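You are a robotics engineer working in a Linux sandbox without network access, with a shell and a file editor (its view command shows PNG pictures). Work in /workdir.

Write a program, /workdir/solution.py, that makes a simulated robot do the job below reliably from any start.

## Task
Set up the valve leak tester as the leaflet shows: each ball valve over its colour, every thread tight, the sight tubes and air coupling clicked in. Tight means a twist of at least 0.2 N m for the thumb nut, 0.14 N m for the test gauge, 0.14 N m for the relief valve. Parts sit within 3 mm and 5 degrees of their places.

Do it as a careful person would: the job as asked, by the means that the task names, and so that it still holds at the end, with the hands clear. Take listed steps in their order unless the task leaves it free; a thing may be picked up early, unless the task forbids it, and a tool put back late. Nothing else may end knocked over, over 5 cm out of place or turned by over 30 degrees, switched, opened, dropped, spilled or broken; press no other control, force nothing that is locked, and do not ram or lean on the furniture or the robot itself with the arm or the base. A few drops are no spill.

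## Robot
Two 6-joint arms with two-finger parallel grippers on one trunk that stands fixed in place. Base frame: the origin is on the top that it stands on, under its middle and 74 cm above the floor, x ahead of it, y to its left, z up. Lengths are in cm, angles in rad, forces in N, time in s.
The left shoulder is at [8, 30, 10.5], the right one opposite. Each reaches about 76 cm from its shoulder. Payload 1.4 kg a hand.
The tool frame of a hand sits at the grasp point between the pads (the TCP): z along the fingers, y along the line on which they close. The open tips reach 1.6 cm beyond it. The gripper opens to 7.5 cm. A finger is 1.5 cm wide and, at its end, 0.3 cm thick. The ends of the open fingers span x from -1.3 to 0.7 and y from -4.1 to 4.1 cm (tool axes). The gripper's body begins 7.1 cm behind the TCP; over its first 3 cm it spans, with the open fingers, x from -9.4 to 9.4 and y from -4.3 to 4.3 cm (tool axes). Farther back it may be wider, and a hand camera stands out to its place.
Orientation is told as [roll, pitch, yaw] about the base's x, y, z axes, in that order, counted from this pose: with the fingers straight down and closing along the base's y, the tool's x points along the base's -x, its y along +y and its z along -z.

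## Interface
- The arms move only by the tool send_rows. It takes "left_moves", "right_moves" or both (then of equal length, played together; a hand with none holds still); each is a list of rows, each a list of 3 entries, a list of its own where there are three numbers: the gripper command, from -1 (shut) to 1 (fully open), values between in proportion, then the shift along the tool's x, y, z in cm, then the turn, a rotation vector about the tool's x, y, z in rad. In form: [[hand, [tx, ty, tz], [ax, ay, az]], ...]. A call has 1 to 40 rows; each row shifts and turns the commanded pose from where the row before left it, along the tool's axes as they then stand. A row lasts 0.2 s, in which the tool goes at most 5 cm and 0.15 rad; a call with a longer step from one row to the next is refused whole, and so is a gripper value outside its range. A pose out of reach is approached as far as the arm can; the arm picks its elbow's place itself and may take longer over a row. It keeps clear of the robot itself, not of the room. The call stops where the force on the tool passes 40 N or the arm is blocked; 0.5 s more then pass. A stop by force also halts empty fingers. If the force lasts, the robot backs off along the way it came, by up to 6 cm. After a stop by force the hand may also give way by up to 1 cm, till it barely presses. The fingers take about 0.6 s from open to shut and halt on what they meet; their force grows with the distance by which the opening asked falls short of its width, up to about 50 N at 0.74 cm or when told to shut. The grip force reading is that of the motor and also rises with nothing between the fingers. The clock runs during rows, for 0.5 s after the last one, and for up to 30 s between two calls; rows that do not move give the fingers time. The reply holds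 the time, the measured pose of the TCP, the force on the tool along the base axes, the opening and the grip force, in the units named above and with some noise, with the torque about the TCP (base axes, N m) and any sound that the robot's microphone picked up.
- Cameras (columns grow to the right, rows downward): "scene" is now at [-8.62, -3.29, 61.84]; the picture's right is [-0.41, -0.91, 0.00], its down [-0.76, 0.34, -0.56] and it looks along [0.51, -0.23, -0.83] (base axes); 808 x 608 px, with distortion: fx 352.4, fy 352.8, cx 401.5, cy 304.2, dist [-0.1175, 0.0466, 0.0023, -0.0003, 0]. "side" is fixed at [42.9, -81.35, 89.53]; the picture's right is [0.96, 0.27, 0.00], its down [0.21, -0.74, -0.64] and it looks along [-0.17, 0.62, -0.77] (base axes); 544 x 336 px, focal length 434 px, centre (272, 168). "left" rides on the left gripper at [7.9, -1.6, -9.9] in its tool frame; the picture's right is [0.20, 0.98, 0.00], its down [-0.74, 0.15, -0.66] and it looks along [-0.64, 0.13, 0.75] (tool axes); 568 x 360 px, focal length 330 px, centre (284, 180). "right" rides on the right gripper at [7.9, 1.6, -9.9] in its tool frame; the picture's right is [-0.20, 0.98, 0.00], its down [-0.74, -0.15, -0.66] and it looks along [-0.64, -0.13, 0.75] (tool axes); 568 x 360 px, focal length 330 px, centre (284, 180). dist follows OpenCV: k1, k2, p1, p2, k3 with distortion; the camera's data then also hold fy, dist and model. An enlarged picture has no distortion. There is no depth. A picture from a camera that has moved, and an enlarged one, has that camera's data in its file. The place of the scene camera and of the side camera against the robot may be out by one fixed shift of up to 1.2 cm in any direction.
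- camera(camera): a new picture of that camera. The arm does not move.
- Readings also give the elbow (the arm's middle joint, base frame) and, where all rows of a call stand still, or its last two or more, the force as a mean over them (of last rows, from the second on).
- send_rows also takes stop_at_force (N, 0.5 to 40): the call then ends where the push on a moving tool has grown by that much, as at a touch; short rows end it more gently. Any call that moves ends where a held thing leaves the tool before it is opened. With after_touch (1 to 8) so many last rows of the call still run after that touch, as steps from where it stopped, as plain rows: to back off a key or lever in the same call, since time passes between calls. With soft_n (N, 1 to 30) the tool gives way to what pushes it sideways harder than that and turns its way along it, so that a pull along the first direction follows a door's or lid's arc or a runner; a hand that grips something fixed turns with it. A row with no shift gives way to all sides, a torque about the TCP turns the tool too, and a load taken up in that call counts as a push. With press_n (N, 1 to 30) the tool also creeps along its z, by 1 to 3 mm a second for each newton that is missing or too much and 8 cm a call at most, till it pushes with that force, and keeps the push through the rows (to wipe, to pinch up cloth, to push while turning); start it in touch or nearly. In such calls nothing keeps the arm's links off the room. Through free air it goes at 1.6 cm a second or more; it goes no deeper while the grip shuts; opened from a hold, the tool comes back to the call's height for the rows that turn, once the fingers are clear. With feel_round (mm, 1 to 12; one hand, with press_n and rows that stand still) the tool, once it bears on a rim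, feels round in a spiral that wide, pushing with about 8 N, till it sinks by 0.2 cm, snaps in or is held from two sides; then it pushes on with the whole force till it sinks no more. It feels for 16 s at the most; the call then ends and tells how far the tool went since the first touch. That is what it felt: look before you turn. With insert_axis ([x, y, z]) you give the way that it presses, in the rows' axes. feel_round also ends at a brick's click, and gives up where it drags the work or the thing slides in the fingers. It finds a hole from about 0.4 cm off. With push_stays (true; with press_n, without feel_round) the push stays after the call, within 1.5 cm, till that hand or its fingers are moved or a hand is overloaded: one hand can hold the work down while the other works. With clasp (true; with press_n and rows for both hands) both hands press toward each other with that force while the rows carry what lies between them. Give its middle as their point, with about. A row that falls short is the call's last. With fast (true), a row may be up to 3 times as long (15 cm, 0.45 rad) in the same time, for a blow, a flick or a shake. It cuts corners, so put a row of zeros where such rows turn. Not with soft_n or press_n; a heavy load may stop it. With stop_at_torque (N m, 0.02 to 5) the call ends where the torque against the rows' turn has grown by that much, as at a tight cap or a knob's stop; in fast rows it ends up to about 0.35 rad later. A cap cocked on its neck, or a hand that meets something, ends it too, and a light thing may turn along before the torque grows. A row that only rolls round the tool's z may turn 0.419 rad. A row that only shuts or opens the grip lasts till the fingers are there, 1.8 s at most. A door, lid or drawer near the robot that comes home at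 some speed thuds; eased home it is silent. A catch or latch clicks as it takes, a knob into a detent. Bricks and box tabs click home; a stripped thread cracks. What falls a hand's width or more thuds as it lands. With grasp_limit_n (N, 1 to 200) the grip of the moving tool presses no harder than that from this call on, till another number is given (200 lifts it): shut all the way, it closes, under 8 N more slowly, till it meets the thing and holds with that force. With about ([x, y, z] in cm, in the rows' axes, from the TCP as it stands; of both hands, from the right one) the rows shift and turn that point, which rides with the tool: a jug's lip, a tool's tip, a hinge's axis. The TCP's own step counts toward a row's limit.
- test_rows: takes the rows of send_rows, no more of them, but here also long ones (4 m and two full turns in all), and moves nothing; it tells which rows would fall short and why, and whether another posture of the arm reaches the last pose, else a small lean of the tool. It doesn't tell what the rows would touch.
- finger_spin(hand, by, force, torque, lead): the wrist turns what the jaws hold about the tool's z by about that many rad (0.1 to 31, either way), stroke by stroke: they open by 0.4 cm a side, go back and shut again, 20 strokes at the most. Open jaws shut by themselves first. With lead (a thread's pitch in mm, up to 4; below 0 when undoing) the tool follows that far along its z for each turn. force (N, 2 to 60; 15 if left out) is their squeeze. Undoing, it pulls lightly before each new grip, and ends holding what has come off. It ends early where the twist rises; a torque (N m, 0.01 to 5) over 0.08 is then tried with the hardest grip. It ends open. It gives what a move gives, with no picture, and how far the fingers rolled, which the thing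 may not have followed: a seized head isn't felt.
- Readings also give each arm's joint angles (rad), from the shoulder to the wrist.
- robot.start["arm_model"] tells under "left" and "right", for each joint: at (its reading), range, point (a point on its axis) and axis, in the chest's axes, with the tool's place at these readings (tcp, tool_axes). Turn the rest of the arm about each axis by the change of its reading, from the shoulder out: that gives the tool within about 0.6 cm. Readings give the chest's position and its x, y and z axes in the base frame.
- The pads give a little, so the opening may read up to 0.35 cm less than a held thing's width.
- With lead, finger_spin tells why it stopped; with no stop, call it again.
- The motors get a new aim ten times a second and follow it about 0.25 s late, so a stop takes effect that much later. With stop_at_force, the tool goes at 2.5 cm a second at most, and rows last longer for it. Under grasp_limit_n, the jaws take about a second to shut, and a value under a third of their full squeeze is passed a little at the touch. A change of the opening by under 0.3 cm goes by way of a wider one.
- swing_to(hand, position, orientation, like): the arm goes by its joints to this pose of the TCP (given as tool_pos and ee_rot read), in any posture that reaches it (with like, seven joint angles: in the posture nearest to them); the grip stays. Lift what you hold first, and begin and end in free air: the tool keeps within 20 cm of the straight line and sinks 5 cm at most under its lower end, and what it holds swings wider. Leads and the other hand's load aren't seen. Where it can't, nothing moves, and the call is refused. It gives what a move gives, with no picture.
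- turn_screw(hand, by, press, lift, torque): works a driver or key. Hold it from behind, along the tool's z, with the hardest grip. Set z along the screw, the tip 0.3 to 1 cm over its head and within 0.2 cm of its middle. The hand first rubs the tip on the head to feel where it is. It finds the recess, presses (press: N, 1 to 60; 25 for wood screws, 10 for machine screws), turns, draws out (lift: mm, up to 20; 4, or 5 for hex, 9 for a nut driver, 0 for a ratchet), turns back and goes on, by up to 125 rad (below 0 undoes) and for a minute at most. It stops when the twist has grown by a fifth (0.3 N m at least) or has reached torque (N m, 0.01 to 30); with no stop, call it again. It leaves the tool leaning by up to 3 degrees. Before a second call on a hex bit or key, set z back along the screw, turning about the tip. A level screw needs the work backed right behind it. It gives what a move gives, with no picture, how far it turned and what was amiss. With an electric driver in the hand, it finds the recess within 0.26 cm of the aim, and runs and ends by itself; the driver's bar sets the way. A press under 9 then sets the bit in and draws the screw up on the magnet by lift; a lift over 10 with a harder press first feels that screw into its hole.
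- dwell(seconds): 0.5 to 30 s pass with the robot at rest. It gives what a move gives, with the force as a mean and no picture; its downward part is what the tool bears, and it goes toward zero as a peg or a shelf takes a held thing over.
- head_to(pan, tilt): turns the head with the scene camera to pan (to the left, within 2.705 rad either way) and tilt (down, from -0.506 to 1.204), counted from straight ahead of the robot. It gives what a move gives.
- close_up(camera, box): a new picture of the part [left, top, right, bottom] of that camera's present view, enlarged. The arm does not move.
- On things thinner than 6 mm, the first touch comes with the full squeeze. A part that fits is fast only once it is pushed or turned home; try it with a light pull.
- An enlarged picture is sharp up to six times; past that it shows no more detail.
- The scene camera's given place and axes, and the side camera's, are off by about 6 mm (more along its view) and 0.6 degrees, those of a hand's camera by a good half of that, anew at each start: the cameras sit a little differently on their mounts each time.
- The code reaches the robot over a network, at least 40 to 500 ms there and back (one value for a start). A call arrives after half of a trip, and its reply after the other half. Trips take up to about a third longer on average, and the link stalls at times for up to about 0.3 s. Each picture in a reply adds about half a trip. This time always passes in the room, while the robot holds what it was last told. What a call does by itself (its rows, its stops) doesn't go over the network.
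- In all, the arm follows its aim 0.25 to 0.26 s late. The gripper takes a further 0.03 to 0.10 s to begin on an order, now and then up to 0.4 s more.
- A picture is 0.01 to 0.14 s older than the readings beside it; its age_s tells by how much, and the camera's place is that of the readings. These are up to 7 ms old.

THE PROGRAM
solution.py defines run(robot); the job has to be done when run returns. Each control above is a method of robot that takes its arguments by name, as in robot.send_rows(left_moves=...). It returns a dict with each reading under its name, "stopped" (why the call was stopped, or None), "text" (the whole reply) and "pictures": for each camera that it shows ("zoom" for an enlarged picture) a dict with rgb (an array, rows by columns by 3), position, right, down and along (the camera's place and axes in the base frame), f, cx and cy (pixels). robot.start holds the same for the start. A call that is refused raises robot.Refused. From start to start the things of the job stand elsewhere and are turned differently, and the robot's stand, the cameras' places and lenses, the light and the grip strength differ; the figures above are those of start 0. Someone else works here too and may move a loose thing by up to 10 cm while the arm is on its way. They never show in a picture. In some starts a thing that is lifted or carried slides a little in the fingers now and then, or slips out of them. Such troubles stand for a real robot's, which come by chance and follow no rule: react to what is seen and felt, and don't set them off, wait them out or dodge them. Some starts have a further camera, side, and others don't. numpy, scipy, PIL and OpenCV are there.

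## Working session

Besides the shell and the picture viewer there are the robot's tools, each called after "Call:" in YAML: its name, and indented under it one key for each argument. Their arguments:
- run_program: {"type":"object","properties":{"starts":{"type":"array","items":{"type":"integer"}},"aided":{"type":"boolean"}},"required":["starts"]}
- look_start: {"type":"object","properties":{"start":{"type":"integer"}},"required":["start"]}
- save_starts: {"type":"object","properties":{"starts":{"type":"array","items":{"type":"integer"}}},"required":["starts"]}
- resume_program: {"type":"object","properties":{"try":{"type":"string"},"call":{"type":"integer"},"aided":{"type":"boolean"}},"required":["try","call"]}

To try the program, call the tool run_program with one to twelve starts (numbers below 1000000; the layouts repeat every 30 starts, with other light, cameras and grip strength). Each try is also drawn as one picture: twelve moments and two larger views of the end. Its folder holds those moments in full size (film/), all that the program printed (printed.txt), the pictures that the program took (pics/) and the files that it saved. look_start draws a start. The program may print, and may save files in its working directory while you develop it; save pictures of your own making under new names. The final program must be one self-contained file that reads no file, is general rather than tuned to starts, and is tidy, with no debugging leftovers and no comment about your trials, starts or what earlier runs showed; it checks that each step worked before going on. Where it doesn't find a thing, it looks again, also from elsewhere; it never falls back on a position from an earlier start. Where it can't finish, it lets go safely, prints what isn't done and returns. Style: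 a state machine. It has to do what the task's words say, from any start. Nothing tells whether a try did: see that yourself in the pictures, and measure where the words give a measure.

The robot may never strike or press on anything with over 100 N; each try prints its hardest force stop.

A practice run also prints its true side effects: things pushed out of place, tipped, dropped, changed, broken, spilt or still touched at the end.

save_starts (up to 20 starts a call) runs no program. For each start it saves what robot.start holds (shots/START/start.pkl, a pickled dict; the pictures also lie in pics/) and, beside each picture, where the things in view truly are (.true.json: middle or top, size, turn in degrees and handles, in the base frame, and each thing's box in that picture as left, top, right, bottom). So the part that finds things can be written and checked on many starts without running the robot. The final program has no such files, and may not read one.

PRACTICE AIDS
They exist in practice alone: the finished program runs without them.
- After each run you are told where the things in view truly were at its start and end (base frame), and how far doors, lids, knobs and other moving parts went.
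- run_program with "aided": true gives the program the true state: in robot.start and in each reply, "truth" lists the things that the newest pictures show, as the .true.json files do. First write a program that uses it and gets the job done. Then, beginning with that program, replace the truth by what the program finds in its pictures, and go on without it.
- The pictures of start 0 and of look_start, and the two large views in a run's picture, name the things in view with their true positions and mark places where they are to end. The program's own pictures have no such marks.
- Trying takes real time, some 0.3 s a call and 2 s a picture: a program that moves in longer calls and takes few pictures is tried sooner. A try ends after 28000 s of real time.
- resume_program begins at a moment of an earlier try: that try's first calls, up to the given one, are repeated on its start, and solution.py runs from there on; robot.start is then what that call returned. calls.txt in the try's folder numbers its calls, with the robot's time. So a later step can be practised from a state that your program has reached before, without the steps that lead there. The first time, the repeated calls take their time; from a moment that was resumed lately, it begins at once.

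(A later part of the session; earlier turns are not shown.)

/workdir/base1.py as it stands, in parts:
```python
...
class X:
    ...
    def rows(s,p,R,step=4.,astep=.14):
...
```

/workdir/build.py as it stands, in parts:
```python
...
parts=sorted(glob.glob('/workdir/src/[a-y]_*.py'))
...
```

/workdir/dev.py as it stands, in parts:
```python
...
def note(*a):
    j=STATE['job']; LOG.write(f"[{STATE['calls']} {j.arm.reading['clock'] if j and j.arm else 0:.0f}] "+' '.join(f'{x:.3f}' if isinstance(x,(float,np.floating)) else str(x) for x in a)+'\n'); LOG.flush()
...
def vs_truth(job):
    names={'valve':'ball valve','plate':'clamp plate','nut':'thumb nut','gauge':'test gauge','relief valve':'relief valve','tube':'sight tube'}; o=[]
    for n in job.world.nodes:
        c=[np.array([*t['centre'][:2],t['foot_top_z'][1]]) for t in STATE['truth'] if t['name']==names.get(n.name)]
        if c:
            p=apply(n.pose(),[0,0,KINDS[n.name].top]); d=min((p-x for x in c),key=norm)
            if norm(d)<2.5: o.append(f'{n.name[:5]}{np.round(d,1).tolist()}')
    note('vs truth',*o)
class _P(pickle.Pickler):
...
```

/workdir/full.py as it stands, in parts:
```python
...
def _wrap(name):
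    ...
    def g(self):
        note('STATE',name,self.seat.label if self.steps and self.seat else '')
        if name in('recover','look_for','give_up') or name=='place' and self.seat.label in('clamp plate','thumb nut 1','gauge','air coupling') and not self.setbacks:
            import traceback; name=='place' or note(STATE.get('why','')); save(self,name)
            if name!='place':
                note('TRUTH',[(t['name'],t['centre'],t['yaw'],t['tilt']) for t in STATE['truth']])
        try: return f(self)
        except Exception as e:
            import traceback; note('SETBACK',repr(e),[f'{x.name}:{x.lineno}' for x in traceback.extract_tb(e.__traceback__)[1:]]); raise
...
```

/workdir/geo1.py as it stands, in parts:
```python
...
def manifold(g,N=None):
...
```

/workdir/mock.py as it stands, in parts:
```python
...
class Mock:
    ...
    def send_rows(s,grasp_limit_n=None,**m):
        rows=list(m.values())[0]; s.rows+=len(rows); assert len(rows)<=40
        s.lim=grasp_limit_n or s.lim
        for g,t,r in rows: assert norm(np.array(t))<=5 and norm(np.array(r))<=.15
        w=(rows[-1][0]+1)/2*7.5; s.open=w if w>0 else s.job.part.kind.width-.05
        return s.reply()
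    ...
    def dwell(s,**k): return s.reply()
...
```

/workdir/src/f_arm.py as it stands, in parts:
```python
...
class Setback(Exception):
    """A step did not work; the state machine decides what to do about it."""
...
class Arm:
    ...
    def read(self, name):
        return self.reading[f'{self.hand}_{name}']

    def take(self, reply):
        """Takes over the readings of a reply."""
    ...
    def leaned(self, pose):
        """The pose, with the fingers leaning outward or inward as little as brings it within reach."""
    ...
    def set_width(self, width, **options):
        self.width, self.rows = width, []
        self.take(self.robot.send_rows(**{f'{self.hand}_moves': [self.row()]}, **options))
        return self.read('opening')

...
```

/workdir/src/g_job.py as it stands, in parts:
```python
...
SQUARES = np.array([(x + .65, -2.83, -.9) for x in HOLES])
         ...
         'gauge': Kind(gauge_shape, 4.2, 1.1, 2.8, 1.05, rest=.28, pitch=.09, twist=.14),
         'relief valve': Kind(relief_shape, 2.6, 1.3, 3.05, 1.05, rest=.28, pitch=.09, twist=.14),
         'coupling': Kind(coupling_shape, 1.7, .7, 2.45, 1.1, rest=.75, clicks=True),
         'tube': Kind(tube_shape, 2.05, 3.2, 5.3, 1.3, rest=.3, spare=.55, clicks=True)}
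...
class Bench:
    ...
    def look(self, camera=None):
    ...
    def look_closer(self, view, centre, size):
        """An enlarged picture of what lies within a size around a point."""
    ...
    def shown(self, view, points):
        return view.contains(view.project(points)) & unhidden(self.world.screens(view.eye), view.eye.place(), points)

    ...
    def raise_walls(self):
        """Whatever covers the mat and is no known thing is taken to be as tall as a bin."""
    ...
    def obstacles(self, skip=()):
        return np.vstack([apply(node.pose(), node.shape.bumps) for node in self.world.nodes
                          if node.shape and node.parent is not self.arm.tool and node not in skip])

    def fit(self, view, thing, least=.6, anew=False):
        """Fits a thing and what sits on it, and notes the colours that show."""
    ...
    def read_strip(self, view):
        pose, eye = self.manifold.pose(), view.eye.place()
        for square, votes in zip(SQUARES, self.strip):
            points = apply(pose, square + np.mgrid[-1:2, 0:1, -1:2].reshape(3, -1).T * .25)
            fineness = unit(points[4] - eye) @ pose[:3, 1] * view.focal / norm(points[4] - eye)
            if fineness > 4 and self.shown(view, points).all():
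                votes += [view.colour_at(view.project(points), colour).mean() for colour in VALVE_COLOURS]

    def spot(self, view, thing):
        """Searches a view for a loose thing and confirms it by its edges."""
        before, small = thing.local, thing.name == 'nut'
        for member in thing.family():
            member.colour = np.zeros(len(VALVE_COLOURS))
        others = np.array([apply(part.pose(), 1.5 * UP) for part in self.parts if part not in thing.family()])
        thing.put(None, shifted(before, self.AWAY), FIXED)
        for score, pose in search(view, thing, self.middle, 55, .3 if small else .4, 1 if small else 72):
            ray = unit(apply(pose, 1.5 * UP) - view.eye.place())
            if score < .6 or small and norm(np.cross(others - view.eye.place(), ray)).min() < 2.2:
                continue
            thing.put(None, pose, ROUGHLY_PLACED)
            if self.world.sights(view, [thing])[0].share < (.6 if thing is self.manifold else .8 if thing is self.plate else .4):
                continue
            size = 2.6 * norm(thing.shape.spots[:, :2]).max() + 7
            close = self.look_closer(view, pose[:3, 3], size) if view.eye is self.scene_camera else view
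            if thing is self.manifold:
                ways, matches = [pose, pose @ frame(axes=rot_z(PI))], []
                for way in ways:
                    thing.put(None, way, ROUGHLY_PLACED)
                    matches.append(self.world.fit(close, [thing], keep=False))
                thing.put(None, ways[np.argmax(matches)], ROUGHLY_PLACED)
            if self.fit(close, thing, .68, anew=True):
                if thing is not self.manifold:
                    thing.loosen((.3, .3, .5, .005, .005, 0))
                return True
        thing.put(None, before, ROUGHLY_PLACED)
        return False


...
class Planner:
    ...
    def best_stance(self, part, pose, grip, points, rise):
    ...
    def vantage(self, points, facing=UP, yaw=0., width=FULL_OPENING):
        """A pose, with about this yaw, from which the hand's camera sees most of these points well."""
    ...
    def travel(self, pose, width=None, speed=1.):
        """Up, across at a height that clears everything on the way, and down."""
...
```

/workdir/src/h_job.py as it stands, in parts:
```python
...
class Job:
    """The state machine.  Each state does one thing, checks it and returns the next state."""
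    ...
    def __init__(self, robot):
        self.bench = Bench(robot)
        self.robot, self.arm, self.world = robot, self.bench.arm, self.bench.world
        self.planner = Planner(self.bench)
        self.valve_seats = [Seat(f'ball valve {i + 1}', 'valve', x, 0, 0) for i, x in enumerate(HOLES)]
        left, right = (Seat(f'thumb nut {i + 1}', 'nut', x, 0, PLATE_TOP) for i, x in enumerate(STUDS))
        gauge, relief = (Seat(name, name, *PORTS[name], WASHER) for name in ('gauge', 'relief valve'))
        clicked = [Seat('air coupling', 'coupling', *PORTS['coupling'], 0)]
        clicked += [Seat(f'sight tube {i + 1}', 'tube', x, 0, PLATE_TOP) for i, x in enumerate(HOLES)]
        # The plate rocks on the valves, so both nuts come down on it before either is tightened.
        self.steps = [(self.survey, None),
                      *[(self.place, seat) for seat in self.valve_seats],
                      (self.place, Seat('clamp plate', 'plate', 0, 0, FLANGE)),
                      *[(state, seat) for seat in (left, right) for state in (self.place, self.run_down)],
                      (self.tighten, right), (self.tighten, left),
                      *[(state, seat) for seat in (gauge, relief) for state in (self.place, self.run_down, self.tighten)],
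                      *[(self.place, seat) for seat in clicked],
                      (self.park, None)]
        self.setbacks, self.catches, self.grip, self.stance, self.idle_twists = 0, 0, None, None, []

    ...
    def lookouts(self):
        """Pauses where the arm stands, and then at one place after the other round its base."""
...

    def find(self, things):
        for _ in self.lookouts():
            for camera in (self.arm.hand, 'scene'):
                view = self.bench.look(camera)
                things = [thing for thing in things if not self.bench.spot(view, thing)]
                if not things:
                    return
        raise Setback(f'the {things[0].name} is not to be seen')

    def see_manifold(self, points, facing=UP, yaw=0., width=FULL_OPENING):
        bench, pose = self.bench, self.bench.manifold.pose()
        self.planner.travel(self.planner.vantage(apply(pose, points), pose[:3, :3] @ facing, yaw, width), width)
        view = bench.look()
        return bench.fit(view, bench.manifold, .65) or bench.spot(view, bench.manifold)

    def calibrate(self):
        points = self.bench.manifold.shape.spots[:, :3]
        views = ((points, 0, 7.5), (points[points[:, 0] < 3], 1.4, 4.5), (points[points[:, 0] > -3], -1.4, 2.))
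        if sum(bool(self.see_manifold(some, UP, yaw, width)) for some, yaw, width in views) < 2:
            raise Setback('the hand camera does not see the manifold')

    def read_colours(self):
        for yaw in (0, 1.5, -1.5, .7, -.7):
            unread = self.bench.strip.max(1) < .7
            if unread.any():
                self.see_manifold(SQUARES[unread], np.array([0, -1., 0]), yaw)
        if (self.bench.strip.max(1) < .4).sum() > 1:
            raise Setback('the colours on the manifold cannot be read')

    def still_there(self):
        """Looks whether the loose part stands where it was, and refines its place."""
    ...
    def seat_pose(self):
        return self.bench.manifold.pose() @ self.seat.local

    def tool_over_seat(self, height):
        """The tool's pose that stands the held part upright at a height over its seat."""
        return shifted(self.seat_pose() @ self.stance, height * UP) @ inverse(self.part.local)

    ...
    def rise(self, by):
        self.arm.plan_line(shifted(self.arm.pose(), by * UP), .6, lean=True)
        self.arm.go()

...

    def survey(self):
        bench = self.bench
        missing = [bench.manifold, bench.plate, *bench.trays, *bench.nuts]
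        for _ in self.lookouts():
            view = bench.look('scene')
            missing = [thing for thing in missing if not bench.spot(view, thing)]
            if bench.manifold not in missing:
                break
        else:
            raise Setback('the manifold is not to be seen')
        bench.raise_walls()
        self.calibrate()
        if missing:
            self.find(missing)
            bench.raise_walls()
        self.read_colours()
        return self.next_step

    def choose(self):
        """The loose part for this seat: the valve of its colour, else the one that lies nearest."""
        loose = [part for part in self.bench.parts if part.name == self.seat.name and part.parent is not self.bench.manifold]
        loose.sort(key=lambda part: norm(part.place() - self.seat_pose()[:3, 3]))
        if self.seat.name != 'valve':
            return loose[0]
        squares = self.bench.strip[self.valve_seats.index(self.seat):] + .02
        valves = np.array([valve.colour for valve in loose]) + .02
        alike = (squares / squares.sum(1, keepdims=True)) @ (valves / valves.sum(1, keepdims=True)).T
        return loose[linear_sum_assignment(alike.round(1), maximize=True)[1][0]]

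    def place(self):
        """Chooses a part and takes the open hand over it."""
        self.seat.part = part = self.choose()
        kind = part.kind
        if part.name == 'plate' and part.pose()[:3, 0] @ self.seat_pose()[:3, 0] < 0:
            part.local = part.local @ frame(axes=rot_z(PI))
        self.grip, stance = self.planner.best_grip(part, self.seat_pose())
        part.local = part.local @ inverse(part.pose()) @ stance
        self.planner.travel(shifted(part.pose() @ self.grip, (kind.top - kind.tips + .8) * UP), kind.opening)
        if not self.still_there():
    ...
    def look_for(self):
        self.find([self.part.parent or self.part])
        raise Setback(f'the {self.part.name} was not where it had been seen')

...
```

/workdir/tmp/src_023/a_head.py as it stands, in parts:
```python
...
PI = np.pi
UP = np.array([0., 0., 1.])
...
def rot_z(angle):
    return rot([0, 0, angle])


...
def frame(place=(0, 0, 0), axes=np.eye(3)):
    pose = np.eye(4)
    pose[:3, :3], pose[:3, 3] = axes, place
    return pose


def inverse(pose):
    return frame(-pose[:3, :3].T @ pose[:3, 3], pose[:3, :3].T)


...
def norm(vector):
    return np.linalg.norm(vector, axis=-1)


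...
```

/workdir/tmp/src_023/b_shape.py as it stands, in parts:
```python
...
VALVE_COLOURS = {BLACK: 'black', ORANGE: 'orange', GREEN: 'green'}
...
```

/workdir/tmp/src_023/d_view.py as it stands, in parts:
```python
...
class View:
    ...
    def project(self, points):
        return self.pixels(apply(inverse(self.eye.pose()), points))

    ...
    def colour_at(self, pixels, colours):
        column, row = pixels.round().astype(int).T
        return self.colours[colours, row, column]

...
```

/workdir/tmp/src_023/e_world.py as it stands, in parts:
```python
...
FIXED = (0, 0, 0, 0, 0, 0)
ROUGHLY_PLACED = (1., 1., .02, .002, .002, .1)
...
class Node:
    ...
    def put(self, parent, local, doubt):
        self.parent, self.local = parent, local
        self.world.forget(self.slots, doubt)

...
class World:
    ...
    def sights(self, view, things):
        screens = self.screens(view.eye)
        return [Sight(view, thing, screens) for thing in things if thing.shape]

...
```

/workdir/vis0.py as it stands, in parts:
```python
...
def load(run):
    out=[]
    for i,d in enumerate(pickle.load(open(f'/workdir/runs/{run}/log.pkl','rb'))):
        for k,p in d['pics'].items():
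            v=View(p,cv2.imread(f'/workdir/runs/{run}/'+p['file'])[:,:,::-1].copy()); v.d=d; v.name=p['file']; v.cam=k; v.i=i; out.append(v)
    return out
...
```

```bash
cd /workdir && cp -r src tmp/src_024 && python3 - <<'EOF'
import re
def sub(f,a,b):
    s=open(f).read(); assert s.count(a)==1,(f,a,s.count(a)); open(f,'w').write(s.replace(a,b))
g='src/g_job.py'; h='src/h_job.py'
sub(g,"""            if fineness > 4 and self.shown(view, points).all():
                votes += [view.colour_at(view.project(points), colour).mean() for colour in VALVE_COLOURS]
""","""            pixels = view.project(points[self.shown(view, points)])
            if fineness > 2.5 and len(pixels) > 5:
                votes += [min(fineness / 4, 1) * view.colour_at(pixels, colour).mean() for colour in VALVE_COLOURS]
""")
sub(g,"""            if thing is self.manifold:
                ways, matches = [pose, pose @ frame(axes=rot_z(PI))], []
                for way in ways:
                    thing.put(None, way, ROUGHLY_PLACED)
                    matches.append(self.world.fit(close, [thing], keep=False))
                thing.put(None, ways[np.argmax(matches)], ROUGHLY_PLACED)
            if self.fit(close, thing, .68, anew=True):
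""","""            if thing is self.manifold:
                self.take_best(close, thing, [pose, pose @ frame(axes=rot_z(PI))], ROUGHLY_PLACED)
            if thing is self.plate and self.world.fit(close, [thing], .5, keep=False):
                self.take_best(close, thing, [pose @ frame([3.6 * i, 0, 0]) for i in range(-2, 3)], ROUGHLY_PLACED)
            if self.fit(close, thing, .78 if thing is self.plate else .68, anew=True):
""")
sub(g,"""    def spot(self, view, thing):
""","""    def take_best(self, view, thing, poses, doubt):
        \"\"\"Puts a thing at the one of these first guesses from which it fits best.\"\"\"
        matches = []
        for pose in poses:
            thing.put(None, pose, doubt)
            matches.append(self.world.fit(view, [thing], keep=False))
        thing.put(None, poses[np.argmax(matches)], doubt)

    def spot(self, view, thing):
""")
sub(h,"""        self.steps = [(self.survey, None),
""","""        self.steps = [(self.survey, None), (self.calibrate, None), (self.find_the_rest, None), (self.read_colours, None),
""")
sub(h,"""    def calibrate(self):
        points = self.bench.manifold.shape.spots[:, :3]
        views = ((points, 0, 7.5), (points[points[:, 0] < 3], 1.4, 4.5), (points[points[:, 0] > -3], -1.4, 2.))
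        if sum(bool(self.see_manifold(some, UP, yaw, width)) for some, yaw, width in views) < 2:
            raise Setback('the hand camera does not see the manifold')

    def read_colours(self):
        for yaw in (0, 1.5, -1.5, .7, -.7):
            unread = self.bench.strip.max(1) < .7
            if unread.any():
                self.see_manifold(SQUARES[unread], np.array([0, -1., 0]), yaw)
        if (self.bench.strip.max(1) < .4).sum() > 1:
            raise Setback('the colours on the manifold cannot be read')

""","")
s=open(h).read()
a=s.index("    def survey(self):"); b=s.index("    def choose(self):")
s=s[:a]+'''    def survey(self):
        bench = self.bench
        for _ in self.lookouts():
            view = bench.look('scene')
            self.unseen = [thing for thing in self.unseen if not bench.spot(view, thing)]
            if bench.manifold not in self.unseen:
                bench.raise_walls()
                return self.next_step
        raise Setback('the manifold is not to be seen')

    def calibrate(self):
        """Looks at the manifold from three postures, which shows the errors of the arm's readings."""
        points = self.bench.manifold.shape.spots[:, :3]
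        views = ((points, 0, 7.5), (points[points[:, 0] < 3], 1.4, 4.5), (points[points[:, 0] > -3], -1.4, 2.))
        if sum(bool(self.see_manifold(some, UP, yaw, width)) for some, yaw, width in views) < 2:
            raise Setback('the hand camera does not see the manifold')
        return self.next_step

    def find_the_rest(self):
        for _ in self.lookouts():
            for camera in (self.arm.hand, 'scene') if self.unseen else ():
                view = self.bench.look(camera)
                self.unseen = [thing for thing in self.unseen if not self.bench.spot(view, thing)]
            if not self.unseen:
                self.bench.raise_walls()
                return self.next_step
        raise Setback(f'the {self.unseen[0].name} is not to be seen')

    def read_colours(self):
        for yaw in (0, 1.5, -1.5, .7, -.7):
            unread = SQUARES[self.bench.strip.max(1) < .7]
            if len(unread):
                self.see_manifold(unread[:1] if self.setbacks else unread, np.array([0, -1., 0]), yaw)
        if (self.bench.strip.max(1) < .4).sum() > 1:
            raise Setback('the colours on the manifold cannot be read')
        return self.next_step

'''+s[b:]
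a=s.index("    def find(self, things):"); b=s.index("    def see_manifold(")
s=s[:a]+s[b:]
s=s.replace("""        self.find([self.part.parent or self.part])
        raise""","""        self.unseen = [self.part.parent or self.part]
        self.find_the_rest()
        raise""")
s=s.replace("""        self.setbacks, self.catches,""","""        self.unseen = [self.bench.manifold, self.bench.plate, *self.bench.trays, *self.bench.nuts]
        self.setbacks, self.catches,""")
open(h,'w').write(s)
EOF
cat > exp_drop.py <<'EOF'
# experiment: let parts fall on their way, then picture them
@guarded
def run(robot):
    job=STATE['job']=Job(robot); b,arm,P=job.bench,job.arm,job.planner
    for f in (job.survey,job.calibrate,job.find_the_rest,job.read_colours): f()
    job.steps=job.steps[4:]; seats={s.label:s for st,s in job.steps if s}
    rng=np.random.default_rng(int(abs(b.manifold.place()[0])*1000))
    names={'valve':'ball valve','plate':'clamp plate','nut':'thumb nut','gauge':'test gauge','relief valve':'relief valve','tube':'sight tube','coupling':'air coupling'}
    for i,label in enumerate(['ball valve 1','thumb nut 1','gauge','ball valve 3','relief valve','sight tube 2','air coupling','ball valve 5','thumb nut 2','sight tube 5','clamp plate']):
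      try:
        job.steps=[(job.place,seats[label])]; note('=====',label)
        st=job.place
        for _ in range(4):
            if st==job.carry or st==job.look_for: break
            st=st()
        if st!=job.carry: continue
        part,kind=job.part,job.part.kind
        cost,stance=P.best_stance(part,job.seat_pose(),inverse(part.local),b.obstacles(),kind.lead_in+.5); job.stance=inverse(job.seat_pose())@stance
        go=arm.go; arm.go=lambda: None; P.travel(arm.leaned(job.tool_over_seat(kind.lead_in+1.2)),speed=.6 if kind.weight else 1); del arm.go
        n=int(rng.integers(2,len(arm.rows)+1)); rows=arm.rows[:n+2][-40:] if n<38 else arm.rows[:40]
        for r in rows[-2:]: r[0]=2*(kind.width+1.5)/7.5-1
        arm.rows=[]; arm.aim_known=False; arm.width=kind.width+1.5; arm.load=0
        arm.take(robot.send_rows(**{arm.hand+'_moves':rows})); 
        arm.take(robot.dwell(seconds=3.)); at=(arm.pose()@part.local)[:3,3]
        part.put(None,frame([*at[:2],-50]),FIXED); job.at=at
        job.rise(4)
        b.look('scene'); T={json.dumps(t) for t in STATE['truth']}
        pics=[]; 
        def truth_now(): return [t for t in STATE['truth'] if names[part.name] in t['name'] or part.name=='coupling' and 'coupl' in t['name']]
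        known=[q.place()[:2] for q in b.parts if q is not part and q.name==part.name]+[x for nm,x in STATE.setdefault('lost',[]) if nm==part.name]
        def which():
            c=[t for t in truth_now() if all(norm(np.array(t['centre'][:2])-x)>1.9 for x in known)]
            return min(c,key=lambda t:norm(np.array(t['centre'][:2])-at[:2])) if c else None
        t=which()
        if t is None: b.look(); t=which()
        c=np.array(t['centre']) if t else at*[1,1,0]
        pts=c+np.mgrid[-1:2,-1:2,0:1].reshape(3,-1).T*2.
        views=[]
        for yaw in (1.2,-1.2):
            P.travel(P.vantage(pts,UP,yaw),7.5); v=b.look(); b.fit(v,b.manifold); t=which() or t
            views.append((v.picture,pickle_job(job)))
            z=b.look_closer(v,c,9 if part.name!='plate' else 30); cv2.imwrite(f'd{i}_{yaw}.png',z.rgb[:,:,::-1])
        v=b.look('scene'); t=which() or t; z=b.look_closer(v,c,30); views+=[(v.picture,pickle_job(job)),(z.picture,pickle_job(job))]
        pickle.dump(dict(label=label,index=b.parts.index(part),at=at,truth=t,all=STATE['truth'],views=views),open(f'drop_{i}.pkl','wb'))
        print('DROP',label,np.round(at,1),t and (t['centre'],t['tilt']))
        if t: STATE['lost'].append((part.name,np.array(t['centre'][:2])))
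        part.put(b.manifold,frame([0,0,-60]),FIXED); part.shape=None
      except Exception as e:
        import traceback; note(traceback.format_exc()); print('ERR',label,repr(e))
        try: arm.rows=[]; arm.aim_known=False; arm.load=0; arm.take(robot.dwell(seconds=.5)); arm.set_width(7.5); job.rise(4)
        except Exception: pass
        if job.part.parent is arm.tool: job.part.put(b.manifold,frame([0,0,-60]),FIXED); job.part.shape=None
def pickle_job(job):
    import io; f=io.BytesIO(); _P(f).dump(job); return f.getvalue()
EOF
sed -i 's/return \[Sight(view, thing, screens) for thing in things if thing.shape\]/return [Sight(view, thing, screens) for thing in things if thing.shape]/' src/e_world.py
python3 - <<'EOF'
s=open('/workdir/exp_drop.py').read()
s=s.replace("; part.shape=None","").replace("; job.part.shape=None","").replace("frame([0,0,-60])","frame([0,0,-600])")
open('/workdir/exp_drop.py','w').write(s)
EOF
grep -o '"name": "[a-z ]*"' -h shots/*/pics/000_scene.true.json | sort | uniq -c; python3 -c "
import json;print(json.dumps(json.load(open('/workdir/start0/pics/000_scene.true.json')))[:900])" 2>/dev/null || head -c 900 shots/1/pics/000_scene.true.json; python3 build.py dev.py exp_drop.py
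```

```text
    180 "name": "ball valve"
     30 "name": "clamp plate"
      3 "name": "relief valve"
    180 "name": "sight tube"
     30 "name": "test gauge"
     57 "name": "thumb nut"
{"time_s": 0.0, "things": [{"name": "ball valve", "centre": [17.1, 58.0, 2.3], "size": [2.7, 2.7, 3.4], "yaw": -166.0, "tilt": 0, "foot_top_z": [0.6, 4.0], "box": [244, 273, 258, 286]}, {"name": "ball valve", "centre": [20.4, 63.5, 2.3], "size": [2.7, 2.7, 3.4], "yaw": -166.0, "tilt": 0, "foot_top_z": [0.6, 4.0], "box": [237, 251, 251, 264]}, {"name": "ball valve", "centre": [22.7, 54.6, 2.3], "size": [2.7, 2.7, 3.4], "yaw": -166.0, "tilt": 0, "foot_top_z": [0.6, 4.0], "box": [276, 262, 289, 275]}, {"name": "ball valve", "centre": [16.0, 62.4, 2.3], "size": [2.7, 2.7, 3.4], "yaw": -166.0, "tilt": 0, "foot_top_z": [0.6, 4.0], "box": [225, 267, 239, 280]}, {"name": "ball valve", "centre": [21.5, 59.1, 2.3], "size": [2.7, 2.7, 3.4], "yaw": -166.0, "tilt": 0, "foot_top_z": [0.6, 4.0], "box": [256, 257, 270, 269]}, {"name": "ball valve", "centre": [18.2, 53.5, 2.3], "size": [2.7, 2.7, 3.4], "1929 lines
```

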